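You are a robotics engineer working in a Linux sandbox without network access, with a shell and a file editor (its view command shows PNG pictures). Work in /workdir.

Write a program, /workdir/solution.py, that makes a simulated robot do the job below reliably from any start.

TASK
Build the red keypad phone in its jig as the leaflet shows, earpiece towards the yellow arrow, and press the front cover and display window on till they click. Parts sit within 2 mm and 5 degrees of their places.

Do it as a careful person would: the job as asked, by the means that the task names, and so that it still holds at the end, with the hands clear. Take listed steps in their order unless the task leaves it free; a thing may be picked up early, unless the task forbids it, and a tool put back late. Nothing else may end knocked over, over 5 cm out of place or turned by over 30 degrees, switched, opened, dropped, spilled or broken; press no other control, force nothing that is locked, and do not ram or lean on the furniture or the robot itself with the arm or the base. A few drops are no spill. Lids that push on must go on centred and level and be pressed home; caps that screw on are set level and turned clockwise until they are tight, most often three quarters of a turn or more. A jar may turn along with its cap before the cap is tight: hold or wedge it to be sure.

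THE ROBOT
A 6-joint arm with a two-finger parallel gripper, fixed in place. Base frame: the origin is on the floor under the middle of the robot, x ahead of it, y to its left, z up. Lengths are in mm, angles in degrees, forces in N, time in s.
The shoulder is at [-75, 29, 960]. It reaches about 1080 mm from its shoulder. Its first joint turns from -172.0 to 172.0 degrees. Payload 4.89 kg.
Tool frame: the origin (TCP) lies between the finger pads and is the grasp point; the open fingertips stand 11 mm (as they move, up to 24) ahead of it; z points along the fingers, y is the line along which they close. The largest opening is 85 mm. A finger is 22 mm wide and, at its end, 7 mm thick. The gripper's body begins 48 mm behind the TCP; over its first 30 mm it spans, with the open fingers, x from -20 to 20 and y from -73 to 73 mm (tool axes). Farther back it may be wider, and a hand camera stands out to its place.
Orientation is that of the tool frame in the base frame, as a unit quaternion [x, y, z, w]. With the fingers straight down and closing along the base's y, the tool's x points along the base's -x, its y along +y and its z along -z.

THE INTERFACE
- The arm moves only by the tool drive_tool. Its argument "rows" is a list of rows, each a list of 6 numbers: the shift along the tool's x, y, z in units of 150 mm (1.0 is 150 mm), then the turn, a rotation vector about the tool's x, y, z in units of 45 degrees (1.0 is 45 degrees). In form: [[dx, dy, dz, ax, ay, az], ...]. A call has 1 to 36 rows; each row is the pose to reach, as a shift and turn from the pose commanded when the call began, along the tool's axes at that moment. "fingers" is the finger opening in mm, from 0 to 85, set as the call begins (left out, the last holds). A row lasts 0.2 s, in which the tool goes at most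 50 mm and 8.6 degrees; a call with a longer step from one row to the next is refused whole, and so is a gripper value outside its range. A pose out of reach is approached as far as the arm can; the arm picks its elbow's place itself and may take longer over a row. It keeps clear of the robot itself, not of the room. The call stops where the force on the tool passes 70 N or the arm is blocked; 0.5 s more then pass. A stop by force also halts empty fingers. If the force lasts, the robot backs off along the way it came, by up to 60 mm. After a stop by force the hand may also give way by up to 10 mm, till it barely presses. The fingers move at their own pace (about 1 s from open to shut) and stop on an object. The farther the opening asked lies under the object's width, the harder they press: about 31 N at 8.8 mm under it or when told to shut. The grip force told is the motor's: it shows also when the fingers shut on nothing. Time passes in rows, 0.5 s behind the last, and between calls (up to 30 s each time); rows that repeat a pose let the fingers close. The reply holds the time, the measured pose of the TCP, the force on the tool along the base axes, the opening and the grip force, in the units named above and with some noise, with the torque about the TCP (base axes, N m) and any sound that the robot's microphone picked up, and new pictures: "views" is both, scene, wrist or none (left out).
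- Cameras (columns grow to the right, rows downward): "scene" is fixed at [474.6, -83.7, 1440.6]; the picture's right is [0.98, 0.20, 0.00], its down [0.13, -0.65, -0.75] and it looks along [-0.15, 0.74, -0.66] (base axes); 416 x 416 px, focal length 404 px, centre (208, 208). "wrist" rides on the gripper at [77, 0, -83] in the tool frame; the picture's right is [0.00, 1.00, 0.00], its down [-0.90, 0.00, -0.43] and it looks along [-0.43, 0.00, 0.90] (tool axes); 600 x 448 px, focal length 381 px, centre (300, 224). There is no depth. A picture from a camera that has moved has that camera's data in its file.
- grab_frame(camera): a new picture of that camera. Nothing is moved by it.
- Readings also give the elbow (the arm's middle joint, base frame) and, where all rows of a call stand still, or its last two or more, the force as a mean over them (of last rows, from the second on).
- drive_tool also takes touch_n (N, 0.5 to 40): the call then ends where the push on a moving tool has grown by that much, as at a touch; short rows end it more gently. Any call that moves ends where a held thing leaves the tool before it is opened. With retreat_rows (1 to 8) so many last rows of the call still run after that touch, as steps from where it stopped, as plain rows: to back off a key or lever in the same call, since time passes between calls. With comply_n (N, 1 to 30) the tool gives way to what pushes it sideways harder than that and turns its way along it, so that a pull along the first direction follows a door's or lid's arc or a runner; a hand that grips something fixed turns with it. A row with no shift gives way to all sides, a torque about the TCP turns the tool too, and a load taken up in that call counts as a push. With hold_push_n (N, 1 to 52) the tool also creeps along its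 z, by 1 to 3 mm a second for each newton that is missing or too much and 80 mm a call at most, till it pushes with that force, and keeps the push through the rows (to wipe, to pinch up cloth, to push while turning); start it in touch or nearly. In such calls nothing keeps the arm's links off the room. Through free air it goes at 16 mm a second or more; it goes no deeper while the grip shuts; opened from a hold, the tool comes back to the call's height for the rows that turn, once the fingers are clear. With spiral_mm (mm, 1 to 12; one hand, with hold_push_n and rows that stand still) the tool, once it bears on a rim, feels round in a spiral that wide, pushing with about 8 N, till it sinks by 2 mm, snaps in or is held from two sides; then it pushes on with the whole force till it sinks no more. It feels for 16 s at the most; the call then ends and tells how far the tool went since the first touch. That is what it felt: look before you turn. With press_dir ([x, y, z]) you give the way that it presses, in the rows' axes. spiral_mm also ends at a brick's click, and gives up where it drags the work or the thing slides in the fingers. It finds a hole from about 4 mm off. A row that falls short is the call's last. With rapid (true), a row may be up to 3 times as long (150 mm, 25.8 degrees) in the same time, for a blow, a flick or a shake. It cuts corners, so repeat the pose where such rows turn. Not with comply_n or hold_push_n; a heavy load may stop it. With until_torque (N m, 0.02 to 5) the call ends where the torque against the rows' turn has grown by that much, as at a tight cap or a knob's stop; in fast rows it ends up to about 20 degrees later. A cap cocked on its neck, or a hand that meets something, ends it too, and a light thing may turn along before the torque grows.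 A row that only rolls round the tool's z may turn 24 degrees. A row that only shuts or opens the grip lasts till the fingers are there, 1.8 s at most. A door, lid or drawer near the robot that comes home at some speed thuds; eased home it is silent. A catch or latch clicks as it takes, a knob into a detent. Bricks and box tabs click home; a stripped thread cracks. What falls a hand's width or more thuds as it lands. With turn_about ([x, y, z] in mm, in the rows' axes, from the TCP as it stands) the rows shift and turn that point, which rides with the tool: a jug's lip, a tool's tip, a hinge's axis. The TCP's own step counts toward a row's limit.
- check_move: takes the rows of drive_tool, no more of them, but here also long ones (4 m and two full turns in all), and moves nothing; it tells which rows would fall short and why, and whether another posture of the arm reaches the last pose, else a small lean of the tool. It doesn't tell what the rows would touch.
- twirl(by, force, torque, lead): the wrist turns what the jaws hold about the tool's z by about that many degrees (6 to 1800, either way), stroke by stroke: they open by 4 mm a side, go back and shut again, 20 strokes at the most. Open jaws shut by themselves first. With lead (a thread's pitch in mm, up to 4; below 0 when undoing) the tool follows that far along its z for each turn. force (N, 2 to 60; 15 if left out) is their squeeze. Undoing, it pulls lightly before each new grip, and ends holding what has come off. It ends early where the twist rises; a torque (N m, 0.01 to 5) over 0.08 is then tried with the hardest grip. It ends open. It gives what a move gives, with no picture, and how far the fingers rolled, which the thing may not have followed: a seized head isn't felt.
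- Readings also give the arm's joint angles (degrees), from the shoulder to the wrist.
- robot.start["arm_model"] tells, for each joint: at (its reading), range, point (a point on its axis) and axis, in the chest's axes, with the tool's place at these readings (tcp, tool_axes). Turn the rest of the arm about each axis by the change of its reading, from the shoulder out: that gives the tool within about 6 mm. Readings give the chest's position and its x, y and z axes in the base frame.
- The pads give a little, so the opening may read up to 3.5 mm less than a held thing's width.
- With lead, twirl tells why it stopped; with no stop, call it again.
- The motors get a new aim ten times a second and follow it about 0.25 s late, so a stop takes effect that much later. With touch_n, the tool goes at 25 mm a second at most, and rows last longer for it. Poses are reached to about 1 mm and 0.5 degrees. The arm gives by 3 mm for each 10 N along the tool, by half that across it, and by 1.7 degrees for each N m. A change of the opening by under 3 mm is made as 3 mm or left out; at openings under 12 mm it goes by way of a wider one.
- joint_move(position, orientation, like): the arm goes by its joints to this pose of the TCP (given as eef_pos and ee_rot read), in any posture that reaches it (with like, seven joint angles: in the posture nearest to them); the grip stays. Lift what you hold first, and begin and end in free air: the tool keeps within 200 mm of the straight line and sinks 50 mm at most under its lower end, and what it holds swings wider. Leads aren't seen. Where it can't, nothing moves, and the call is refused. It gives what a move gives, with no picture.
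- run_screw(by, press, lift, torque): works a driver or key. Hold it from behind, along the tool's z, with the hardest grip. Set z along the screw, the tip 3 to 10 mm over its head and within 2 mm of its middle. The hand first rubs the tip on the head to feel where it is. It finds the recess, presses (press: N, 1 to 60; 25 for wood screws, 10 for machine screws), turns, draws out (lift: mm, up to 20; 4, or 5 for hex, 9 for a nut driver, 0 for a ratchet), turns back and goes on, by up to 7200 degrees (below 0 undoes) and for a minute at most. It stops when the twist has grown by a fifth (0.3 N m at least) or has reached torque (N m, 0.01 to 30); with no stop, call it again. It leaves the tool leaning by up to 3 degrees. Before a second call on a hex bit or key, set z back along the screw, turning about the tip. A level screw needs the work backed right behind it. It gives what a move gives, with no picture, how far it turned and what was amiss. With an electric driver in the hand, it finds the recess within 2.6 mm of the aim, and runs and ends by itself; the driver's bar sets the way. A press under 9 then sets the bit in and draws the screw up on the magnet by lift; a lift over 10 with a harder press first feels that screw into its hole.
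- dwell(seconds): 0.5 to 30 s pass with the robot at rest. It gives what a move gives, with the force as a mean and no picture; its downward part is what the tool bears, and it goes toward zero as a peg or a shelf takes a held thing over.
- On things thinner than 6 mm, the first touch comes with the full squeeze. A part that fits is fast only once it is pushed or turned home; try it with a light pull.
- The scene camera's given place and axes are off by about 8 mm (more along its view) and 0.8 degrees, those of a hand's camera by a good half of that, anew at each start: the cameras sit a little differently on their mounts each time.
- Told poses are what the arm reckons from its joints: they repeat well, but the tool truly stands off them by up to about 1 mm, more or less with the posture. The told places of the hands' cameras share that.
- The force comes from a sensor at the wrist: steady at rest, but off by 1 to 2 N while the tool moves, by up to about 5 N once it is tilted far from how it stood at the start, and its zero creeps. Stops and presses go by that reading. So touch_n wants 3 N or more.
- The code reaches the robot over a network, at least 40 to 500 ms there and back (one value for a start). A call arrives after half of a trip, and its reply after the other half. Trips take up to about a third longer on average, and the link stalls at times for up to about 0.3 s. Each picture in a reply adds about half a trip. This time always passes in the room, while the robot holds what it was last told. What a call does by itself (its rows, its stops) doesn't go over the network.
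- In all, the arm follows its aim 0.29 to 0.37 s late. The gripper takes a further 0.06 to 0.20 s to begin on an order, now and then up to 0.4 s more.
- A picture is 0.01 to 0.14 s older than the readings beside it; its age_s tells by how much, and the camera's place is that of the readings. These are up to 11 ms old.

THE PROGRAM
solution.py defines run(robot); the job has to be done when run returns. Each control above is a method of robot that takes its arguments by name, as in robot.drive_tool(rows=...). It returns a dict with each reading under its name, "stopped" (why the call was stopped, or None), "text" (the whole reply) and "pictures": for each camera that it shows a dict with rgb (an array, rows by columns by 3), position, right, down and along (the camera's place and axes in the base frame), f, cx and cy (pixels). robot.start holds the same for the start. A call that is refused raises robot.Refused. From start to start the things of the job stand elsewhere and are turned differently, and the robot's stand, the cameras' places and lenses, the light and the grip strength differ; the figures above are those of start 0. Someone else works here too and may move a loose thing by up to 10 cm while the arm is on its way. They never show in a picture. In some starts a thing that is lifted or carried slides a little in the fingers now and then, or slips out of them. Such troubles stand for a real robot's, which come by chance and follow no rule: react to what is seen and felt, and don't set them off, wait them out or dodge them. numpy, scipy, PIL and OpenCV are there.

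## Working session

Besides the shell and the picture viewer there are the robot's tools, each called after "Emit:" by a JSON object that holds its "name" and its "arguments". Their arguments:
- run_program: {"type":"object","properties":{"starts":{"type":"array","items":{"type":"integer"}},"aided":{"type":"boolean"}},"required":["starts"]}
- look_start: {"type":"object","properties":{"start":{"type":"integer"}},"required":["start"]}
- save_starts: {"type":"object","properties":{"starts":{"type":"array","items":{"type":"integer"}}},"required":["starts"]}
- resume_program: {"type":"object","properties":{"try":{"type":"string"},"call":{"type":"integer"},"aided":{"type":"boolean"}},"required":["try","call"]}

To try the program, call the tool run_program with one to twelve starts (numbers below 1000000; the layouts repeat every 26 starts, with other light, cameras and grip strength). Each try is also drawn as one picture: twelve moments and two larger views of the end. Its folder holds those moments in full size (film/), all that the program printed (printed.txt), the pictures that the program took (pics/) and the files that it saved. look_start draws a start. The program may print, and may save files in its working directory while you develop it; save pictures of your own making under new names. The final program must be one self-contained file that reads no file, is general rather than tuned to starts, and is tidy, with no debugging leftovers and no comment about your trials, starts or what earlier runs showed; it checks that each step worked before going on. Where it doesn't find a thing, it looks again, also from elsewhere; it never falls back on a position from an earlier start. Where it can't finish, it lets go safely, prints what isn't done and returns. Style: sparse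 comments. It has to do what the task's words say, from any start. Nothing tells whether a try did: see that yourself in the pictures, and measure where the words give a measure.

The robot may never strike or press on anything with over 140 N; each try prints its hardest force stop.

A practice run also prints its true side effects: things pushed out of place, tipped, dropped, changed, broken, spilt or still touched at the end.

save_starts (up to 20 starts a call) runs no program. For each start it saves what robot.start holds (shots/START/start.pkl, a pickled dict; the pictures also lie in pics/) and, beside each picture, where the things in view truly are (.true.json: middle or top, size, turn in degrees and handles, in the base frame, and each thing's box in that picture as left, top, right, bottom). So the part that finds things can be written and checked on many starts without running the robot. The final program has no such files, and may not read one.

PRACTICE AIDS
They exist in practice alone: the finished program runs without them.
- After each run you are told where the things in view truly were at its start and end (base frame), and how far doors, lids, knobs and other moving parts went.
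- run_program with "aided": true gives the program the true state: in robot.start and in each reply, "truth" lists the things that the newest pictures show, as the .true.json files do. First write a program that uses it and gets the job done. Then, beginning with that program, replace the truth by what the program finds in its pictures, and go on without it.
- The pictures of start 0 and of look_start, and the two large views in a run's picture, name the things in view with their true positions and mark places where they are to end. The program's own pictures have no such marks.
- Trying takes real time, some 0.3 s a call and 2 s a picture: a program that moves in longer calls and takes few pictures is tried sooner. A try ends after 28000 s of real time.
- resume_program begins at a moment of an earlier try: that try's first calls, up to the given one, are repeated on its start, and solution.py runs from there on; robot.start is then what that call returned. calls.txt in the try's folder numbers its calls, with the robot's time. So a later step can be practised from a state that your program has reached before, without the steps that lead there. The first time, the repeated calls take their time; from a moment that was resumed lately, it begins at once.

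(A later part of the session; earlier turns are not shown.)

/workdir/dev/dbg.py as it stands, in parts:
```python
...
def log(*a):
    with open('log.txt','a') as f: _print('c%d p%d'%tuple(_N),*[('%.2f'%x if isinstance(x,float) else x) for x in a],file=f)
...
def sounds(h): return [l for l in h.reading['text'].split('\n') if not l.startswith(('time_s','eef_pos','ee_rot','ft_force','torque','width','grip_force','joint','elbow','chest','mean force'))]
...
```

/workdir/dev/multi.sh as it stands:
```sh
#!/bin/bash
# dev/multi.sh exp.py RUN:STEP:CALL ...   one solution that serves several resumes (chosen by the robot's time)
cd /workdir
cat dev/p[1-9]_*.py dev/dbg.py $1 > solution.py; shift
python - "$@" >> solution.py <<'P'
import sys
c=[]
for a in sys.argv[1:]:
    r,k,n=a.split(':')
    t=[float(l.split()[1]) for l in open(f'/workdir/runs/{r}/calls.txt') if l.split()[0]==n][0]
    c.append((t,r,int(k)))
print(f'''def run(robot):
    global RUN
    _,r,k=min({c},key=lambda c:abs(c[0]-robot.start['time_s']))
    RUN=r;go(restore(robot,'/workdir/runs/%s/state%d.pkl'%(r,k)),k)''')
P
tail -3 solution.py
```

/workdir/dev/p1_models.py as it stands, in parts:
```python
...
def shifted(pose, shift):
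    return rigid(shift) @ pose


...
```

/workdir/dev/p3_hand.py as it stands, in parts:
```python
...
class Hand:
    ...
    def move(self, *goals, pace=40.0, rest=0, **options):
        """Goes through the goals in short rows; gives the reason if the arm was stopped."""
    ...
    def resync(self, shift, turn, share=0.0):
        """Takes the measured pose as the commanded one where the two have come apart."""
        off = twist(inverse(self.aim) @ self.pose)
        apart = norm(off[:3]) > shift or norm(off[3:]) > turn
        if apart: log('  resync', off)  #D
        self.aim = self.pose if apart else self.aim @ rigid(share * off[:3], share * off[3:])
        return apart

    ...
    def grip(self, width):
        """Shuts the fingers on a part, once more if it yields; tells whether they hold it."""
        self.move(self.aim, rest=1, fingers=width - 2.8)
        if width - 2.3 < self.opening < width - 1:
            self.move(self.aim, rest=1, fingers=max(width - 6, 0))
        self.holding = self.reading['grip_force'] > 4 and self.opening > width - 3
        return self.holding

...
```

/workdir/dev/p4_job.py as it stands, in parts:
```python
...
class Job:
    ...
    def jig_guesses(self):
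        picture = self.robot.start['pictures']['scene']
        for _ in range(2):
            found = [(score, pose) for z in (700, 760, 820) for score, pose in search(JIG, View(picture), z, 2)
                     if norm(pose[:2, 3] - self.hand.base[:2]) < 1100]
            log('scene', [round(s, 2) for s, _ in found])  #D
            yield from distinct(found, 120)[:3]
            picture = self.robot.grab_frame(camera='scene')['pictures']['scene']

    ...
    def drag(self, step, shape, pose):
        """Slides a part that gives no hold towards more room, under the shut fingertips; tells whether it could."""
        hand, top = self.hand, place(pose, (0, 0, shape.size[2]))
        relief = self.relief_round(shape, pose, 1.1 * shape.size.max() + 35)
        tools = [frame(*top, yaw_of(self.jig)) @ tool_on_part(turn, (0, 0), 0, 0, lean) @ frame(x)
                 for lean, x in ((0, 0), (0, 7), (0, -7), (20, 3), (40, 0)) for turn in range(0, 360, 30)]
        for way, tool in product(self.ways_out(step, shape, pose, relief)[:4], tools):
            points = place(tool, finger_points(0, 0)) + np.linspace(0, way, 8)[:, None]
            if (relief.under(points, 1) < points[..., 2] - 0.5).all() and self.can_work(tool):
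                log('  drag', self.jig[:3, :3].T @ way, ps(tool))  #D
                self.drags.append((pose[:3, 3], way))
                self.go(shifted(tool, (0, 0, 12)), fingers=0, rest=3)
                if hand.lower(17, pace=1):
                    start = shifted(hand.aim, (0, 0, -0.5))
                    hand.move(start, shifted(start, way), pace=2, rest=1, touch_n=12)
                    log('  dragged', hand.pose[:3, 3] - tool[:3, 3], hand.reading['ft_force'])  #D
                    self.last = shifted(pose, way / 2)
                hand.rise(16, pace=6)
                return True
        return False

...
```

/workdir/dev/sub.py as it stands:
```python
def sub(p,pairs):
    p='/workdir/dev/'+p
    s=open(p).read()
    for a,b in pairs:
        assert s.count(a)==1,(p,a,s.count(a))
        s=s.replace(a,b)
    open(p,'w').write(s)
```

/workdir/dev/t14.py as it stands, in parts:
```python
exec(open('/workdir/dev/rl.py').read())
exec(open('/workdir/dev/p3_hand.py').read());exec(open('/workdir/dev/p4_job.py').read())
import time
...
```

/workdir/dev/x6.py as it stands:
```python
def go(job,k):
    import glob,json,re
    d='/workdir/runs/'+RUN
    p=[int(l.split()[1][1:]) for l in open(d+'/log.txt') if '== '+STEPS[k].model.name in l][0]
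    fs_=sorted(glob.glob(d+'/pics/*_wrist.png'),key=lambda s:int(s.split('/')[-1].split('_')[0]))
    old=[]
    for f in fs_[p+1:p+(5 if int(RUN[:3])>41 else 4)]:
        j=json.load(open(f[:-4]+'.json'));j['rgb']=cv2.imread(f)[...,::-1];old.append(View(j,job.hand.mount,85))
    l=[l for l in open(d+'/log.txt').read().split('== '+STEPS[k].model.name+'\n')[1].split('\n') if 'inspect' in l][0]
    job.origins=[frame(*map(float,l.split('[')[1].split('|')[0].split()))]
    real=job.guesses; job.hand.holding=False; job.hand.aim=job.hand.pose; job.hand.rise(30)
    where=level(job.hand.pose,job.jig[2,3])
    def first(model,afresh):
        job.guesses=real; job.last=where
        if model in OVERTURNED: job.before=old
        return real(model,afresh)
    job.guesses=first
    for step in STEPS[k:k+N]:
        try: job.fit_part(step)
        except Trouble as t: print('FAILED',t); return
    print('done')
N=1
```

```bash
cd /workdir; head -50 runs/043_start47/log.txt | cut -c1-150; echo; cat runs/044_start50/log.txt | cut -c1-150
```

```text
c0 p0   resync [ 70.81 -39.03   1.36   1.06  -0.43 -89.52]
c1 p0 == circuit board
c5 p2     base [-0.03  0.16 -0.06 -0.   -0.   -0.  ] s0.70 c0.54 v0.86
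c5 p2   inspect [ 341.73  845.13  747.87 | -1.57 -15.11  -39.14] q0.47 [-65.39 -10.84  -4.41] None [0.47]
c5 p2   grasp [  2.3    1.72 -28.48] yaw -90.00 48 -4 True 11 0.00 -11.53
c5 p2   drag [ 0.   39.67  0.  ] [ 340.99  845.88  775.91 |  0.00 -0.00  -45.07]
c9 p2   dragged [27.61 26.52  1.79] [0.0, 0.5, -1.2]
c14 p4   inspect [ 346.69  850.56  747.35 | -1.25 -15.05  -39.53] q0.45 [-65.72  -3.49  -4.94] None [0.45]
c14 p4   grasp [  2.43   1.68 -29.01] yaw -90.00 48 -4 True 11 0.00 -11.53
c14 p4   drag [ -0.   -79.33  -0.  ] [ 345.95  851.29  775.39 |  0.00 -0.00  -45.07]
c19 p4   dragged [-55.95 -55.99   2.11] [0.4, 0.5, -1.8]
c24 p6   inspect [ 338.24  837.45  748.09 |  0.01 -19.98  -42.70] q0.46 [-62.41 -18.73  -4.18] None [0.46]
c24 p6   grasp [  4.04   1.47 -31.07] yaw -90.00 48 -4 True 11 0.00 -11.53
c24 p6   drag [ 0.   39.67  0.  ] [ 337.24  838.38  776.03 |  0.00 -0.00  -45.07]
c28 p6   dragged [27.56 27.62  2.57] [-1.8, -0.5, 2.0]
c33 p8     base [ 0.05  0.04 -0.07 -0.   -0.   -0.02] s0.68 c0.61 v0.86
c33 p8   inspect [ 365.23  865.57  747.84 | -0.76 -17.20  -42.62] q0.47 [-63.26  20.24  -4.47] None [0.47]
c33 p8   grasp [  1.12 -35.41 -25.75] yaw 90.00 48.00 20 False 3 0.40 -9.90
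c33 p8   drag [-28.05  28.05   0.  ] [ 357.64  864.61  775.84 |  0.00 -0.00 -165.07]
c37 p8   dragged [-0.74 13.79  0.56] [0.3, 0.8, -1.3]
c38 p8   resync [  6.89 -22.73  -2.74  -0.38   0.15   0.01]
c43 p10   inspect [ 364.90  866.31  747.59 | -0.63 -16.74  -42.79] q0.44 [-64.01  20.52  -4.72] None [0.44]
c43 p10   grasp [  1.09 -35.42 -25.76] yaw 90.00 48.00 20 False 3 0.40 -9.90
c43 p10   drag [-28.05  28.05   0.  ] [ 359.13  862.18  775.60 |  0.00 -0.00 -135.07]
c47 p10   dragged [-0.93 16.42 -0.  ] [1.1, 0.1, -1.7]
c48 p10   resync [ 16.13 -15.12  -2.41   0.12  -0.43  -0.  ]
c53 p12   inspect [ 364.93  866.45  747.97 | -0.85 -16.83  -42.81] q0.42 [-64.09  20.65  -4.34] None [0.42]
c53 p12   grasp [  1.07 -35.41 -25.67] yaw 90.00 48.00 20 False 3 0.60 -8.57
c55 p13   spot [   0. -165.  -12.    0.    0.    0.] 0.02
c58 p14   before [-0.16  0.29 -0.06  0.14 -0.06 -0.01] s0.63 c0.85 v0.51
c61 p14   at False high -0.60
c63 p14   missed 42.80 0.00
circuit board: the fingers missed it
c63 p14   TROUBLE [ 384.50  897.60  772.60 | 17.19 -18.45   52.84]
c70 p16     base [-0.   -0.17 -0.01  0.   -0.   -0.01] s0.68 c0.62 v0.86
c70 p16   inspect [ 364.67  866.73  747.59 | -0.35 -17.12  -43.95] q0.48 [-64.47  20.66  -4.72] None [0.48]
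c70 p16   grasp [  1.16 -29.49 -25.89] yaw 90.00 48.00 20 False 3 0.40 -10.27
c70 p16   drag [-39.67   0.    -0.  ] [ 358.88  862.62  775.60 |  0.00 -0.00 -135.07]
c74 p16   dragged [-26.08  22.68   0.4 ] [0.8, 0.1, -1.6]
c75 p16   resync [ 1.36 -4.89  0.09 -0.35 -0.15 -0.11]
c80 p18   inspect [ 364.60  866.92  747.21 | -0.23 -17.12  -43.98] q0.48 [-64.66  20.75  -5.1 ] None [0.48]
c80 p18   grasp [  3.11   3.54 -31.58] yaw 90.00 48.00 12 False 11 0.00 -12.10
c82 p19   spot [   0. -165.  -12.    0.    0.    0.] 0.02
c85 p20   before [-0.1  -0.26 -0.03  0.01 -0.05  0.03] s0.69 c0.78 v0.92
c90 p20   at False high -0.66
c91 p20   missed 45.40 0.00
circuit board: the fingers missed it
c91 p20   TROUBLE [ 357.20  868.30  777.70 | 17.07 -11.38   49.36]
c98 p22   inspect [ 364.59  866.98  747.28 | -0.27 -17.04  -43.96] q0.47 [-64.71  20.78  -5.03] None [0.47]
c98 p22   grasp [  3.03  21.4  -31.38] yaw 90.00 48.00 12 False 11 0.00 -12.18

c0 p0   resync [ 29.53 -29.31   1.69  -3.59   2.78 -95.62]
c1 p0 == circuit board
c5 p2     base [ 0.03  0.24 -0.08 -0.01  0.    0.02] s0.60 c0.59 v0.94
c5 p2   inspect [ 391.81  742.35  745.54 | -1.48 -1.41  -33.56] q0.12 [-58.32   2.06  -5.57] None [0.12]
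c13 p6   traces []
c15 p7   hits [(0.56, [-65.0, -1.0, -0.0]), (0.56, [-70.0, 3.0, -12.0]), (0.35, [-67.0, -43.0, -12.0]), (0.33, [-66.0, -48.0, -0.0]), (0.29, [-6.0, 13
c19 p9   inspect [ 383.53  746.90  745.89 | -0.15 -16.76  -44.46] q0.42 [-67.38  -0.62  -5.23] None [0.42]
c19 p9   grasp [  3.07   0.03 -29.84] yaw -90.00 48 0 True 11 0.00 -11.50
c19 p9   drag [ -0.   -79.33  -0.  ] [ 382.71  747.72  773.90 |  0.00 -0.00  -45.30]
c24 p9   dragged [-56.31 -55.82   1.7 ] [0.1, -0.1, -0.5]
c29 p11   inspect [ 352.43  714.56  746.32 | -0.42 -16.75  -45.14] q0.40 [-66.27 -45.46  -4.85] None [0.4]
c29 p11   grasp [  0.97  37.59 -25.48] yaw 90.00 48.00 -32 False 3 0.40 -10.07
c29 p11   drag [ -0.   -79.33  -0.  ] [ 351.64  715.40  774.33 |  0.00 -0.00  -45.30]
c34 p11   dragged [-56.44 -55.5    1.57] [-0.1, 0.3, -0.4]
c39 p13   inspect [ 317.46  679.67  745.79 | -0.15 -16.59  -43.82] q0.42 [-66.07 -94.87  -5.42] None [0.42]
c39 p13   grasp [  1.12   0.01 -23.42] yaw -90.00 48 0 True 3 1.80 0.27
c41 p14   before [ 0.09 -0.18  0.02  0.06  0.04 -0.07] s0.70 c0.59 v0.91
c43 p14   at False high -0.41
c44 p14   missed 45.60 0.80
circuit board: the fingers missed it
c44 p14   TROUBLE [ 313.10  683.50  768.40 | -16.44 -0.11 -133.98]
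c50 p16   inspect [ 318.08  678.97  745.76 | -0.05 -16.82  -43.62] q0.39 [-65.13 -94.92  -5.45] None [0.39]
c50 p16   grasp [  1.17  24.   -23.51] yaw -90.00 48 0 True 3 1.60 -1.18
c50 p16   drag [ -0.   -79.33  -0.  ] [ 317.24  679.77  773.77 |  0.00 -0.00  -45.30]
c55 p16   dragged [-56.24 -56.07   2.13] [0.1, -0.4, -1.0]
c60 p18   inspect [ 294.23  644.33  739.07 | -0.35 -0.13 -115.56] q0.46 [ -57.28 -136.23  -12.17] None [0.46]
c60 p18   grasp [  0.     0.   -21.32] yaw -90.00 48 0 True 11 3.80 4.31
c62 p19   before [ 0.18  0.17 -0.02 -0.19 -0.   -0.02] s0.72 c0.80 v0.91
c64 p19   at False high -0.16
c65 p19   stop: stopped in row 2: the held thing left the tool; the commanded pose is now the measured one [ 294.40  643.90  760.00 |  0.17 -0.27  154
c65 p19   missed 51.70 1.20
circuit board: the fingers missed it
c65 p19   TROUBLE [ 294.40  643.90  760.00 |  0.17 -0.27  154.46]
c71 p21   inspect [ 293.38  641.44  738.59 |  0.03 -0.08 -115.73] q0.51 [ -55.82 -138.87  -12.65] None [0.51]
c71 p21   grasp [  0.    24.   -21.34] yaw -90.00 48 0 True 11 3.80 4.13
c73 p22   before [ 0.1  -0.13  0.02 -0.07  0.03  0.02] s0.73 c0.80 v0.91
c75 p22   at False high -0.24
c76 p22   stop: stopped in row 2: the held thing left the tool; the commanded pose is now the measured one [ 271.30  651.70  761.50 | -0.09  0.14  154
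c78 p23   gripped 46.80 15.90 [-0.21 -0.55  1.56 -0.59 -0.23  0.24] s0.68 c0.81 v0.72
c81 p24     base [-0.2   0.03  0.01 -0.   -0.    0.17] s0.50 c0.40 v0.17
c81 p24   held [ 0.08 -0.05  0.08  0.1   0.33 -0.05] s0.69 c0.56 v0.72 off [ 0.25  0.3  15.52 -0.1   0.03 -0.37]
c83 p25     base [ 0.26  0.03  0.02 -0.   -0.   -0.4 ] s0.56 c0.45 v0.24
c83 p25   held [ 0.08 -0.05  0.08  0.1   0.36 -0.02] s0.68 c0.57 v0.72 off [-0.95 -0.49  6.88 -0.12  0.06  0.57]
c85 p26     base [-0.05  0.02  0.02  0.   -0.    0.17] s0.57 c0.50 v0.24
c85 p26   held [ 0.07 -0.05  0.08  0.11  0.37 -0.02] s0.65 c0.57 v0.72 off [-0.2   0.37  6.9  -0.1   0.07  0.39]
c86 p26   down [-0.2, 0.4, 2.0]
c87 p27     base [ 0.03  0.01  0.05 -0.    0.    0.02] s0.58 c0.50 v0.31
c87 p27   held [ 0.05 -0.02  0.09  0.28  0.4  -0.02] s0.65 c0.58 v0.72 off [-0.11  0.61 -0.16  0.47 -0.06  0.25]
c93 p29     base [ 0.35  0.06 -0.04 -0.    0.    0.31] s0.63 c0.72 v0.45
c93 p29   inspect [ 432.01  699.63  759.29 | -0.06  0.57  -44.77] q0.41 [0.31 0.58 8.24] None [0.41]
c93 p29   CHECK [0.36 0.06 0.34 0.06 0.59 0.23]
c95 p29   FEEL -0.43
done
```

```bash
cd /workdir; cat > /tmp/e.py <<'E'
exec(open('dev/sub.py').read())
sub('p4_job.py',[
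("""                    start = shifted(hand.aim, (0, 0, -0.5))
                    hand.move(start, shifted(start, way), pace=2, rest=1, touch_n=12)
                    log('  dragged', hand.pose[:3, 3] - tool[:3, 3], hand.reading['ft_force'])  #D
""","""                    push = dict(hold_push_n=4, press_dir=(-hand.aim[2, :3]).tolist())
                    hand.move(hand.aim, hand.aim, shifted(hand.aim, way), pace=2, touch_n=12, **push)
                    log('  dragged', hand.pose[:3, 3] - tool[:3, 3], hand.reading['ft_force'], sounds(hand))  #D
                    hand.resync(0, 0)
"""),
])
sub('p3_hand.py',[
("""        self.move(self.aim, rest=1, fingers=width - 2.8)
        if width - 2.3 < self.opening < width - 1:
""","""        least = width - max(2.3, 0.08 * width)
        self.move(self.aim, rest=1, fingers=width - 2.8)
        if least < self.opening < width - 1:
"""),
("self.opening > width - 3\n","self.opening > least - 0.7\n"),
])
E
python /tmp/e.py; dev/multi.sh dev/x6.py 042_start47:5:400 042_start50:5:361
```

```text
    global RUN
    _,r,k=min([(849.6, '042_start47', 5), (701.0, '042_start50', 5)],key=lambda c:abs(c[0]-robot.start['time_s']))
    RUN=r;go(restore(robot,'/workdir/runs/%s/state%d.pkl'%(r,k)),k)
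```

Emit:
{"name": "resume_program", "arguments": {"try": "042_start47", "call": 400}}

```text
start 47: the program ran to its end; ended at 1127 s after 98 calls; force stops 0; side effects: none; picture: runs/045_start47/film.png
truly, at the start (base frame, mm): red back shell middle [248.0, 805.0, 751.0], turned 163.0 degrees; small white battery middle [185.0, 992.0, 755.0], turned -39.0 degrees; round loudspeaker middle [505.0, 534.0, 755.0], turned -70.0 degrees; orange aerial block middle [138.0, 933.0, 755.0], turned -39.0 degrees; blue shaker motor middle [458.0, 516.0, 755.0], turned -70.0 degrees; long green circuit board middle [217.0, 915.0, 754.0], turned -39.0 degrees; small display middle [443.0, 584.0, 754.0], turned -70.0 degrees; rubber key mat middle [521.0, 613.0, 756.0], turned -70.0 degrees; red front cover middle [453.0, 672.0, 749.0], turned -70.0 degrees; display window middle [563.0, 550.0, 754.0], turned -70.0 degrees; right phone parts board middle [483.0, 606.0, 746.0], turned -70.0 degrees
truly, at the end (base frame, mm): red back shell middle [395.0, 806.0, 758.0], turned -45.0 degrees; long green circuit board middle [395.0, 805.0, 762.0], turned -45.0 degrees; small display middle [443.0, 584.0, 754.0], turned -70.0 degrees; rubber key mat middle [521.0, 613.0, 756.0], turned -70.0 degrees; red front cover middle [453.0, 672.0, 749.0], turned -70.0 degrees; display window middle [563.0, 550.0, 754.0], turned -70.0 degrees; left phone parts board middle [215.0, 919.0, 746.0], turned -37.0 degrees; right phone parts board middle [483.0, 606.0, 746.0], turned -70.0 degrees; keypad phone leaflet middle [572.0, 1002.0, 873.0], turned -55.0 degrees
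circuit board: something is in the way of the fingers
done
```

```bash
cd /workdir; cat runs/045_start47/log.txt | cut -c1-330
```

```text
c0 p0   resync [ 70.81 -39.03   1.36   1.06  -0.43 -89.52]
c1 p0 == circuit board
c5 p2     base [-0.06  0.12 -0.04 -0.    0.   -0.02] s0.70 c0.52 v0.86
c5 p2   inspect [ 341.73  845.15  747.87 | -1.54 -15.08  -39.17] q0.46 [-65.4  -10.82  -4.42] None [0.46]
c5 p2   grasp [  2.29   1.71 -28.47] yaw -90.00 48 -4 True 11 0.00 -11.53
c5 p2   drag [ 0.   39.67  0.  ] [ 340.99  845.90  775.91 |  0.00 -0.00  -45.07]
c9 p2   dragged [26.31 26.4   1.99] [-4.0, -0.3, 5.5] []
c9 p2   resync [-0.04  2.36  0.83  0.18 -0.17  0.05]
c10 p2   resync [ 0.06 -2.38  2.27 -0.32  0.25 -0.06]
c15 p4   inspect [ 366.47  869.57  747.18 | -0.65 -16.30  -42.71] q0.47 [-65.21  23.94  -5.14] None [0.47]
c15 p4   grasp [  1.04 -35.42 -25.7 ] yaw 90.00 48.00 20 False 3 0.40 -9.90
c15 p4   drag [-28.05  28.05   0.  ] [ 367.17  870.76  778.53 |  0.00 -20.00   14.93]
c20 p4   dragged [ 0.33 39.34 -8.13] [0.6, -2.3, 3.4] []
c20 p4   resync [-2.42  0.34  7.08 -0.01  0.02  0.26]
c21 p4   resync [-0.91 -0.49  2.6  -0.15  0.03 -0.12]
c27 p6   inspect [ 369.07  885.49  746.31 | -0.12 -15.31  -39.65] q0.48 [-74.65  37.02  -6.03] None [0.48]
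c27 p6   grasp [  1.01 -23.55 -25.81] yaw -90.00 48.00 -20 False 3 0.40 -9.90
c27 p6   drag [-28.05  28.05   0.  ] [ 369.75  886.57  777.68 |  0.00 -20.00   14.93]
c32 p6   dragged [-1.15 31.03 -8.08] [0.0, -0.3, 4.8] ['out of reach, approached as far as the arm can: row 1 (row 1: joint 3 at its end (1 is at the shoulder); short by 0.0 mm and 0.0 degrees)']
c32 p6   resync [-5.52  8.01  5.42  0.1   0.32  0.09]
c33 p6   resync [-0.43 -1.64  3.02 -0.05 -0.37  0.06]
c39 p8   inspect [ 371.10  900.99  743.55 | -3.30 -0.90  -38.23] q0.44 [-84.18  49.4   -8.83] None [0.44]
c39 p8   grasp [  0.02 -23.5  -23.28] yaw -90.00 48.00 -20 False 6 3.00 3.30
c41 p9   spot [   0. -165.  -12.    0.    0.   45.] 0.02
c43 p10   before [ 0.39 -0.11  0.07 -0.12  0.01  0.01] s0.70 c0.57 v0.87
c49 p10   at False high 1.44
circuit board: something is in the way of the fingers
c49 p10   TROUBLE [ 385.90  920.70  766.90 | -1.19 16.67 -127.93]
c55 p12   inspect [ 370.87  900.77  743.79 | -3.37 -0.93  -38.22] q0.44 [-84.18  49.09  -8.59] None [0.44]
c55 p12   grasp [  0.01 -38.65 -23.02] yaw -90.00 48.00 -28 False 11 3.00 3.21
c57 p13   spot [ -25. -165.  -12.   -0.    0.   90.] 0.02
c59 p14   before [ 0.21  0.3   0.08 -0.    0.02  0.01] s0.66 c0.57 v0.83
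c61 p14   at False high -0.06
c63 p15   gripped 47.90 16.10 [ 0.08  0.01  0.19  0.36  0.06 -0.14] s0.65 c0.50 v0.83
c72 p17   inspect [ 260.46  708.16  740.11 | -0.05 -0.03   44.96] q0.51 [ -25.8  -165.11  -11.96] None [0.51]
c72 p17   grasp [  0.     0.   -21.34] yaw -90.00 48 0 True 11 3.80 4.31
c74 p18   before [-0.06 -0.43 -0.02 -0.07  0.    0.  ] s0.72 c0.81 v0.91
c76 p18   at False high -0.05
c77 p18   stop: stopped in row 2: the held thing left the tool; the commanded pose is now the measured one [ 260.80  708.20  762.80 | -0.36  0.03  -45.03] [0.3, 0.5, 0.2]
c78 p18   stop: stopped in row 1: the held thing left the tool; the commanded pose is now the measured one [ 260.90  708.60  763.00 | -0.51 -0.04  -45.03] [0.9, 0.4, -0.7]
c79 p19   gripped 46.10 13.40 [ 0.65 -0.35  1.76 -0.36 -0.    0.05] s0.71 c0.78 v0.86
c81 p19   resync [-0.35  0.23 -2.54 -0.   -0.48 -0.06]
c83 p20     base [ 0.02  0.1   0.01 -0.   -0.    0.02] s0.65 c0.55 v0.18
c83 p20   held [-0.06 -0.06  0.02 -0.05  0.25  0.01] s0.72 c0.58 v0.85 off [-0.34  0.48 13.4  -0.3   0.19  0.12]
c85 p21     base [ 0.02 -0.05  0.01  0.   -0.   -0.01] s0.64 c0.63 v0.24
c85 p21   held [-0.06 -0.05  0.01 -0.06  0.25  0.04] s0.70 c0.58 v0.85 off [-0.18 -0.54  7.34 -0.3   0.22  0.13]
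c87 p22     base [ 0.01  0.09  0.01  0.   -0.   -0.  ] s0.67 c0.60 v0.24
c87 p22   held [-0.06 -0.05  0.01 -0.06  0.23  0.03] s0.69 c0.59 v0.85 off [ 0.1  -0.39  7.1   0.08 -0.1  -0.38]
c88 p22   down [0.9, 0.8, -0.2]
c89 p23     base [ 0.01 -0.08  0.03 -0.    0.   -0.02] s0.72 c0.60 v0.36
c89 p23   held [-0.07 -0.09  0.03 -0.19  0.25  0.05] s0.70 c0.59 v0.85 off [ 0.24 -0.52  0.11 -0.12 -0.11 -0.34]
c95 p25     base [-0.01 -0.04  0.02 -0.    0.    0.04] s0.68 c0.74 v0.49
c95 p25   inspect [ 395.33  805.59  760.18 | -0.04  0.02  -45.39] q0.46 [ 0.44 -0.81  8.03] None [0.46]
c95 p25   CHECK [ 0.23 -0.43  0.03 -0.04 -0.01 -0.34]
c97 p25   FEEL -0.33
done
```

```bash
cd /workdir; cat > /tmp/e.py <<'E'
exec(open('dev/sub.py').read())
sub('p3_hand.py',[
("""        self.move(self.aim, rest=1, fingers=width - 2.8)
        if least""","""        for _ in range(2):
            if not self.move(self.aim, rest=1, fingers=width - 2.8):
                break
        if least"""),
])
sub('p4_job.py',[("hand.reading['ft_force'], sounds(hand))  #D\n                    hand.resync(0, 0)","hand.reading['ft_force'])  #D\n                    hand.resync(0, 0)")])
E
python /tmp/e.py; dev/multi.sh dev/x6.py 042_start47:5:400 042_start50:5:361; for r in 042_start36 042_start38 042_start46 042_start52 041_start41 041_start43; do echo $r; grep  "TROUBLE\|==\| drag " runs/$r/log.txt | grep -B2 " drag " | cut -c1-60; done
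```

```text
    global RUN
    _,r,k=min([(849.6, '042_start47', 5), (701.0, '042_start50', 5)],key=lambda c:abs(c[0]-robot.start['time_s']))
    RUN=r;go(restore(robot,'/workdir/runs/%s/state%d.pkl'%(r,k)),k)
042_start36
c352 p120 == display
c365 p124   TROUBLE [ 466.00  606.60  798.00 | -7.26 11.02 -
c371 p126   drag [-0. 15.  0.] [ 490.64  590.41  772.78 |  0
c379 p128   drag [ -0. -15.  -0.] [ 491.19  590.98  772.53 |
042_start38
c294 p99 == shaker motor
c315 p107   TROUBLE [ 486.10  721.20  798.30 | 10.12  7.27  
c322 p109   drag [10.61 10.61 -0.03] [ 486.30  740.88  770.7
c330 p111   drag [-0.   15.   -0.04] [ 491.94  742.77  769.0
--
c398 p130   TROUBLE [ 413.30  780.20  794.60 |  2.00  2.83 -
c409 p133   TROUBLE [ 378.70  817.10  769.60 | -16.93 -0.89 
c415 p135   drag [-0.   15.   -0.04] [ 382.98  813.71  775.3
042_start46
c224 p79 == shaker motor
c251 p87   TROUBLE [ 389.30  699.90  800.70 |  8.10 -19.46  
c257 p89   drag [ 0.   15.    0.01] [ 387.61  708.81  785.43
042_start52
c101 p35   TROUBLE [ 456.90  654.10  789.30 |  0.18  1.91  -
c114 p39   TROUBLE [ 439.70  639.60  785.30 | -0.13  0.32 -1
c120 p41   drag [-10.61  10.61  -0.01] [ 451.64  650.17  785
c128 p43   drag [15.   -0.    0.02] [ 452.31  652.03  785.31
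c136 p45   drag [-10.61 -10.61  -0.02] [ 453.56  650.93  785
041_start41
c231 p80 == shaker motor
c250 p87   TROUBLE [ 431.20  625.10  800.10 | 12.65 -2.59  1
c266 p94   drag [10.61 10.61  0.01] [ 433.71  627.75  779.39
c284 p101   drag [10.61 10.61  0.01] [ 449.46  636.91  770.8
041_start43
c530 p170 == display window
c556 p180   TROUBLE [ 544.20  749.00  801.70 | -3.08 -2.36 -
c562 p182   drag [15.    0.    0.01] [ 584.19  745.23  771.3
```

Emit:
{"name": "resume_program", "arguments": {"try": "042_start50", "call": 361}}

```text
start 50: the program ran to its end; ended at 863 s after 63 calls; force stops 0; side effects: none; picture: runs/046_start50/film.png
truly, at the start (base frame, mm): red back shell middle [242.0, 561.0, 746.0], turned -53.0 degrees; small white battery middle [258.0, 928.0, 755.0], turned -43.0 degrees; round loudspeaker middle [567.0, 428.0, 755.0], turned -55.0 degrees; orange aerial block middle [207.0, 873.0, 755.0], turned -43.0 degrees; long green circuit board middle [284.0, 849.0, 754.0], turned -43.0 degrees; small display middle [495.0, 460.0, 754.0], turned -55.0 degrees; rubber key mat middle [563.0, 508.0, 756.0], turned -55.0 degrees; red front cover middle [482.0, 548.0, 749.0], turned -55.0 degrees; display window middle [619.0, 458.0, 754.0], turned -55.0 degrees
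truly, at the end (base frame, mm): red back shell middle [431.0, 701.0, 758.0], turned -45.0 degrees; long green circuit board middle [431.0, 701.0, 762.0], turned -45.0 degrees; small display middle [495.0, 460.0, 754.0], turned -55.0 degrees; rubber key mat middle [563.0, 508.0, 756.0], turned -55.0 degrees; red front cover middle [482.0, 548.0, 749.0], turned -55.0 degrees; display window middle [619.0, 458.0, 754.0], turned -55.0 degrees; left phone parts board middle [288.0, 844.0, 746.0], turned -43.0 degrees; keypad phone leaflet middle [638.0, 824.0, 873.0], turned -45.0 degrees; right phone parts board middle [528.0, 492.0, 746.0], turned -55.0 degrees; blue pump cap middle [176.0, 952.0, 753.0], turned -45.0 degrees; green swab tube middle [115.0, 924.0, 777.0], turned -45.0 degrees; white spray pump middle [137.0, 991.0, 758.0], turned -45.0 degrees; short dust brush middle [72.0, 960.0, 782.0], turned -45.0 degrees
done
```

```bash
cd /workdir; cat runs/046_start50/log.txt | cut -c1-130 | head -24; dev/multi.sh dev/x6.py 042_start36:6:365 042_start38:4:315 042_start46:4:251 042_start52:1:101 041_start41:4:250 041_start43:10:556
```

```text
c0 p0   resync [ 29.53 -29.31   1.69  -3.59   2.78 -95.62]
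c1 p0 == circuit board
c5 p2     base [ 0.05  0.24 -0.09 -0.01  0.    0.  ] s0.59 c0.59 v0.94
c5 p2   inspect [ 392.78  738.38  750.09 | -0.02 -17.83  -44.63] q0.13 [-54.82  -0.04  -1.03] None [0.13]
c13 p6   traces []
c15 p7   hits [(0.55, [-65.0, -1.0, -0.0]), (0.55, [-70.0, 3.0, -12.0]), (0.35, [-67.0, -43.0, -12.0]), (0.33, [-66.0, -48.0, -0.0
c19 p9   inspect [ 383.49  746.89  745.83 | -0.18 -16.68  -44.42] q0.42 [-67.4   -0.65  -5.29] None [0.42]
c19 p9   grasp [  3.06   0.03 -29.86] yaw -90.00 48 0 True 11 0.00 -11.50
c19 p9   drag [ -0.   -79.33  -0.  ] [ 382.68  747.70  773.84 |  0.00 -0.00  -45.30]
c24 p9   dragged [-55.78 -55.7    0.16] [1.3, 2.0, 4.2]
c24 p9   resync [ 0.25 -0.5   2.37  0.04  0.23 -0.09]
c29 p11   inspect [ 356.08  718.87  745.72 | -0.22 -16.47  -45.10] q0.38 [-66.76 -39.84  -5.44] None [0.38]
c29 p11   grasp [  3.02   0.04 -29.87] yaw -90.00 48 0 True 11 0.00 -11.50
c29 p11   drag [ -0.   -79.33  -0.  ] [ 355.29  719.69  773.74 |  0.00 -0.00  -45.30]
c34 p11   dragged [-56.69 -55.49  -3.94] [0.8, 0.3, 3.9]
c34 p11   resync [-0.49 -0.2   6.66  0.26 -0.05  0.03]
c35 p11   resync [-0.06  0.64  2.   -0.26 -0.02  0.  ]
c40 p13   inspect [ 335.23  695.49  745.98 | -0.03 -17.29  -44.16] q0.43 [-64.81 -71.11  -5.2 ] None [0.43]
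c40 p13   grasp [  1.23  24.   -23.59] yaw -90.00 48 0 True 3 1.60 -1.18
c42 p14   before [ 0.11 -0.04  0.01 -0.02  0.   -0.03] s0.71 c0.57 v0.89
c44 p14   at False high -0.03
c47 p15   gripped 45.10 17.70 [ 0.46 -0.88  0.12  0.44  0.12  0.01] s0.70 c0.56 v0.74
c50 p16     base [-0.12  0.01  0.01 -0.   -0.    0.11] s0.55 c0.42 v0.17
c50 p16   held [ 0.09 -0.02 -0.02 -0.02 -0.27 -0.06] s0.73 c0.56 v0.74 off [ 0.16 -0.12 14.24  0.09 -0.39 -0.32]
    global RUN
    _,r,k=min([(712.0, '042_start36', 6), (649.1, '042_start38', 4), (472.7, '042_start46', 4), (227.2, '042_start52', 1), (584.7, '041_start41', 4), (1020.5, '041_start43', 10)],key=lambda c:abs(c[0]-robot.start['time_s']))
    RUN=r;go(restore(robot,'/workdir/runs/%s/state%d.pkl'%(r,k)),k)
```

Emit:
{"name": "resume_program", "arguments": {"try": "042_start36", "call": 365}}

```text
start 36: the program ran to its end; ended at 848 s after 61 calls; force stops 0; side effects: none; picture: runs/047_start36/film.png
truly, at the start (base frame, mm): red back shell middle [384.0, 394.0, 746.0], turned -31.0 degrees; small white battery middle [222.0, 790.0, 755.0], turned -34.0 degrees; round loudspeaker middle [620.0, 434.0, 755.0], turned -45.0 degrees; orange aerial block middle [180.0, 728.0, 755.0], turned -34.0 degrees; blue shaker motor middle [585.0, 398.0, 755.0], turned -45.0 degrees; long green circuit board middle [260.0, 716.0, 754.0], turned -34.0 degrees; small display middle [544.0, 453.0, 754.0], turned -45.0 degrees; silver earpiece middle [160.0, 699.0, 754.0], turned -34.0 degrees; rubber key mat middle [602.0, 512.0, 756.0], turned -45.0 degrees; red front cover middle [500.0, 536.0, 749.0], turned 145.0 degrees; display window middle [666.0, 473.0, 754.0], turned -45.0 degrees; left phone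 parts board middle [266.0, 712.0, 746.0], turned -34.0 degrees; green swab tube middle [115.0, 854.0, 777.0], turned -45.0 degrees; blue pump cap middle [176.0, 881.0, 753.0], turned -45.0 degrees; short dust brush middle [72.0, 890.0, 782.0], turned -45.0 degrees; white spray pump middle [137.0, 921.0, 758.0], turned -45.0 degrees
truly, at the end (base frame, mm): red back shell middle [431.0, 629.0, 758.0], turned -45.0 degrees; long green circuit board middle [432.0, 629.0, 762.0], turned -45.0 degrees; small display middle [449.0, 645.0, 764.0], turned -45.0 degrees; rubber key mat middle [602.0, 512.0, 756.0], turned -45.0 degrees; red front cover middle [368.0, 495.0, 744.0], turned 45.0 degrees; display window middle [666.0, 473.0, 754.0], turned -45.0 degrees; left phone parts board middle [265.0, 713.0, 746.0], turned -34.0 degrees; right phone parts board middle [570.0, 490.0, 746.0], turned -45.0 degrees; keypad phone leaflet middle [619.0, 788.0, 873.0], turned -50.0 degrees; blue pump cap middle [176.0, 881.0, 753.0], turned -45.0 degrees; green swab tube middle [115.0, 854.0, 777.0], turned -45.0 degrees; white spray pump middle [137.0, 921.0, 758.0], turned -45.0 degrees; short dust brush middle [72.0, 890.0, 782.0], turned -45.0 degrees
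done
```

Emit:
{"name": "resume_program", "arguments": {"try": "042_start38", "call": 315}}

```text
start 38: the program ran to its end; ended at 903 s after 120 calls; force stops 0; side effects: none; picture: runs/048_start38/film.png
truly, at the start (base frame, mm): red back shell middle [361.0, 630.0, 746.0], turned 61.0 degrees; small white battery middle [184.0, 921.0, 755.0], turned -29.0 degrees; round loudspeaker middle [620.0, 586.0, 755.0], turned -43.0 degrees; orange aerial block middle [148.0, 855.0, 755.0], turned -29.0 degrees; blue shaker motor middle [586.0, 550.0, 755.0], turned -43.0 degrees; long green circuit board middle [229.0, 850.0, 754.0], turned -29.0 degrees; small display middle [542.0, 603.0, 754.0], turned -43.0 degrees; silver earpiece middle [131.0, 824.0, 754.0], turned -29.0 degrees; rubber key mat middle [599.0, 664.0, 756.0], turned -43.0 degrees; red front cover middle [511.0, 686.0, 749.0], turned -43.0 degrees; display window middle [664.0, 627.0, 754.0], turned -43.0 degrees
truly, at the end (base frame, mm): red back shell middle [431.0, 770.0, 758.0], turned -45.0 degrees; small white battery middle [421.0, 760.0, 757.0], turned -45.0 degrees; round loudspeaker middle [445.0, 798.0, 757.0], turned -35.0 degrees; orange aerial block middle [398.0, 731.0, 757.0], turned 135.0 degrees; blue shaker motor middle [461.0, 781.0, 757.0], turned -45.0 degrees; long green circuit board middle [229.0, 850.0, 754.0], turned -29.0 degrees; small display middle [542.0, 603.0, 754.0], turned -43.0 degrees; silver earpiece middle [131.0, 824.0, 754.0], turned -29.0 degrees; rubber key mat middle [599.0, 664.0, 756.0], turned -43.0 degrees; red front cover middle [511.0, 686.0, 749.0], turned -43.0 degrees; right phone parts board middle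 [568.0, 641.0, 746.0], turned -43.0 degrees; keypad phone leaflet middle [608.0, 967.0, 873.0], turned -57.0 degrees; left phone parts board middle [235.0, 847.0, 746.0], turned -29.0 degrees; blue pump cap middle [177.0, 1022.0, 753.0], turned -45.0 degrees; green swab tube middle [115.0, 995.0, 777.0], turned -45.0 degrees; white spray pump middle [137.0, 1062.0, 758.0], turned -45.0 degrees
shaker motor: something is in the way of the fingers
shaker motor: something is in the way of the fingers
done
```

Emit:
{"name": "resume_program", "arguments": {"try": "042_start46", "call": 251}}

```text
start 46: the program ran to its end; ended at 550 s after 34 calls; force stops 0; side effects: none; picture: runs/049_start46/film.png
truly, at the start (base frame, mm): red back shell middle [240.0, 780.0, 751.0], turned -46.0 degrees; small white battery middle [161.0, 919.0, 755.0], turned -46.0 degrees; round loudspeaker middle [428.0, 438.0, 755.0], turned -79.0 degrees; orange aerial block middle [107.0, 867.0, 755.0], turned -46.0 degrees; blue shaker motor middle [379.0, 429.0, 755.0], turned -79.0 degrees; long green circuit board middle [183.0, 839.0, 754.0], turned -46.0 degrees; small display middle [376.0, 497.0, 754.0], turned -79.0 degrees; silver earpiece middle [82.0, 843.0, 754.0], turned -46.0 degrees; rubber key mat middle [458.0, 513.0, 756.0], turned -79.0 degrees; red front cover middle [400.0, 582.0, 749.0], turned -79.0 degrees; display window middle [488.0, 445.0, 754.0], turned -79.0 degrees; right phone parts board middle [419.0, 513.0, 746.0], turned -79.0 degrees
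truly, at the end (base frame, mm): red back shell middle [361.0, 700.0, 758.0], turned -45.0 degrees; small white battery middle [350.0, 690.0, 757.0], turned -45.0 degrees; round loudspeaker middle [374.0, 727.0, 757.0], turned 78.0 degrees; orange aerial block middle [328.0, 661.0, 757.0], turned -45.0 degrees; blue shaker motor middle [391.0, 712.0, 757.0], turned -45.0 degrees; long green circuit board middle [183.0, 839.0, 754.0], turned -46.0 degrees; small display middle [376.0, 497.0, 754.0], turned -79.0 degrees; silver earpiece middle [82.0, 843.0, 754.0], turned -46.0 degrees; rubber key mat middle [458.0, 513.0, 756.0], turned -79.0 degrees; red front cover middle [400.0, 582.0, 749.0], turned -79.0 degrees; display window middle [488.0, 445.0, 754.0], turned -79.0 degrees; right phone parts board middle [419.0, 513.0, 746.0], turned -79.0 degrees; keypad phone leaflet middle [525.0, 888.0, 873.0], turned -35.0 degrees; left phone parts board middle [188.0, 834.0, 746.0], turned -46.0 degrees; blue pump cap middle [106.0, 952.0, 753.0], turned -45.0 degrees; green swab tube middle [45.0, 924.0, 777.0], turned -45.0 degrees
done
```

Emit:
{"name": "resume_program", "arguments": {"try": "042_start52", "call": 101}}

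```text
start 52: the program ran to its end; ended at 400 s after 76 calls; force stops 0; side effects: none; picture: runs/050_start52/film.png
truly, at the start (base frame, mm): red back shell middle [310.0, 631.0, 751.0], turned 174.0 degrees; small white battery middle [214.0, 782.0, 755.0], turned -42.0 degrees; round loudspeaker middle [634.0, 424.0, 755.0], turned -47.0 degrees; orange aerial block middle [164.0, 727.0, 755.0], turned -42.0 degrees; blue shaker motor middle [598.0, 390.0, 755.0], turned -47.0 degrees; long green circuit board middle [241.0, 703.0, 754.0], turned -42.0 degrees; small display middle [559.0, 447.0, 754.0], turned -47.0 degrees; silver earpiece middle [140.0, 701.0, 754.0], turned -42.0 degrees; rubber key mat middle [619.0, 503.0, 756.0], turned -47.0 degrees; red front cover middle [534.0, 532.0, 749.0], turned -47.0 degrees; display window middle [681.0, 462.0, 754.0], turned -47.0 degrees; left phone parts board middle [247.0, 699.0, 746.0], turned -42.0 degrees
truly, at the end (base frame, mm): red back shell middle [467.0, 665.0, 758.0], turned -45.0 degrees; small white battery middle [457.0, 655.0, 757.0], turned -45.0 degrees; round loudspeaker middle [634.0, 424.0, 755.0], turned -47.0 degrees; orange aerial block middle [164.0, 727.0, 755.0], turned -42.0 degrees; blue shaker motor middle [598.0, 390.0, 755.0], turned -47.0 degrees; long green circuit board middle [241.0, 703.0, 754.0], turned -42.0 degrees; small display middle [559.0, 447.0, 754.0], turned -47.0 degrees; rubber key mat middle [619.0, 503.0, 756.0], turned -47.0 degrees; red front cover middle [534.0, 532.0, 749.0], turned -47.0 degrees; display window middle [681.0, 462.0, 754.0], turned -47.0 degrees; keypad phone leaflet middle [622.0, 815.0, 873.0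], turned -49.0 degrees; left phone parts board middle [247.0, 699.0, 746.0], turned -42.0 degrees; right phone parts board middle [587.0, 482.0, 746.0], turned -47.0 degrees; blue pump cap middle [212.0, 916.0, 753.0], turned -45.0 degrees; green swab tube middle [151.0, 889.0, 777.0], turned -45.0 degrees; white spray pump middle [173.0, 956.0, 758.0], turned -45.0 degrees
battery: the fingers missed it
battery: the fingers missed it
done
```

Emit:
{"name": "resume_program", "arguments": {"try": "041_start41", "call": 250}}

```text
start 41: the program ran to its end; ended at 786 s after 83 calls; force stops 0; side effects: none; picture: runs/051_start41/film.png
truly, at the start (base frame, mm): red back shell middle [184.0, 617.0, 751.0], turned -74.0 degrees; small white battery middle [183.0, 823.0, 755.0], turned -57.0 degrees; round loudspeaker middle [505.0, 418.0, 755.0], turned -15.0 degrees; orange aerial block middle [121.0, 781.0, 755.0], turned -57.0 degrees; blue shaker motor middle [492.0, 369.0, 755.0], turned -15.0 degrees; long green circuit board middle [190.0, 740.0, 754.0], turned -57.0 degrees; small display middle [429.0, 397.0, 754.0], turned -15.0 degrees; silver earpiece middle [91.0, 762.0, 754.0], turned -57.0 degrees; rubber key mat middle [450.0, 477.0, 756.0], turned -15.0 degrees; red front cover middle [363.0, 456.0, 749.0], turned -15.0 degrees; display window middle [525.0, 474.0, 754.0], turned -15.0 degrees; right phone parts board middle [434.0, 442.0, 746.0], turned -15.0 degrees; left phone parts board middle [194.0, 734.0, 746.0], turned -57.0 degrees
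truly, at the end (base frame, mm): red back shell middle [395.0, 665.0, 758.0], turned -45.0 degrees; small white battery middle [386.0, 655.0, 757.0], turned -45.0 degrees; round loudspeaker middle [410.0, 692.0, 757.0], turned -35.0 degrees; orange aerial block middle [362.0, 625.0, 757.0], turned -45.0 degrees; blue shaker motor middle [426.0, 675.0, 757.0], turned -45.0 degrees; long green circuit board middle [190.0, 740.0, 754.0], turned -57.0 degrees; small display middle [429.0, 397.0, 754.0], turned -15.0 degrees; silver earpiece middle [91.0, 762.0, 754.0], turned -57.0 degrees; rubber key mat middle [450.0, 477.0, 756.0], turned -15.0 degrees; red front cover middle [363.0, 456.0, 749.0], turned -15.0 degrees; display window middle [525.0, 474.0, 754.0], turned -15.0 degrees; keypad phone leaflet middle [600.0, 805.0, 873.0], turned -54.0 degrees; right phone parts board middle [434.0, 442.0, 746.0], turned -15.0 degrees; left phone parts board middle [194.0, 734.0, 746.0], turned -57.0 degrees; blue pump cap middle [141.0, 916.0, 753.0], turned -45.0 degrees; green swab tube middle [80.0, 889.0, 777.0], turned -45.0 degrees
done
```

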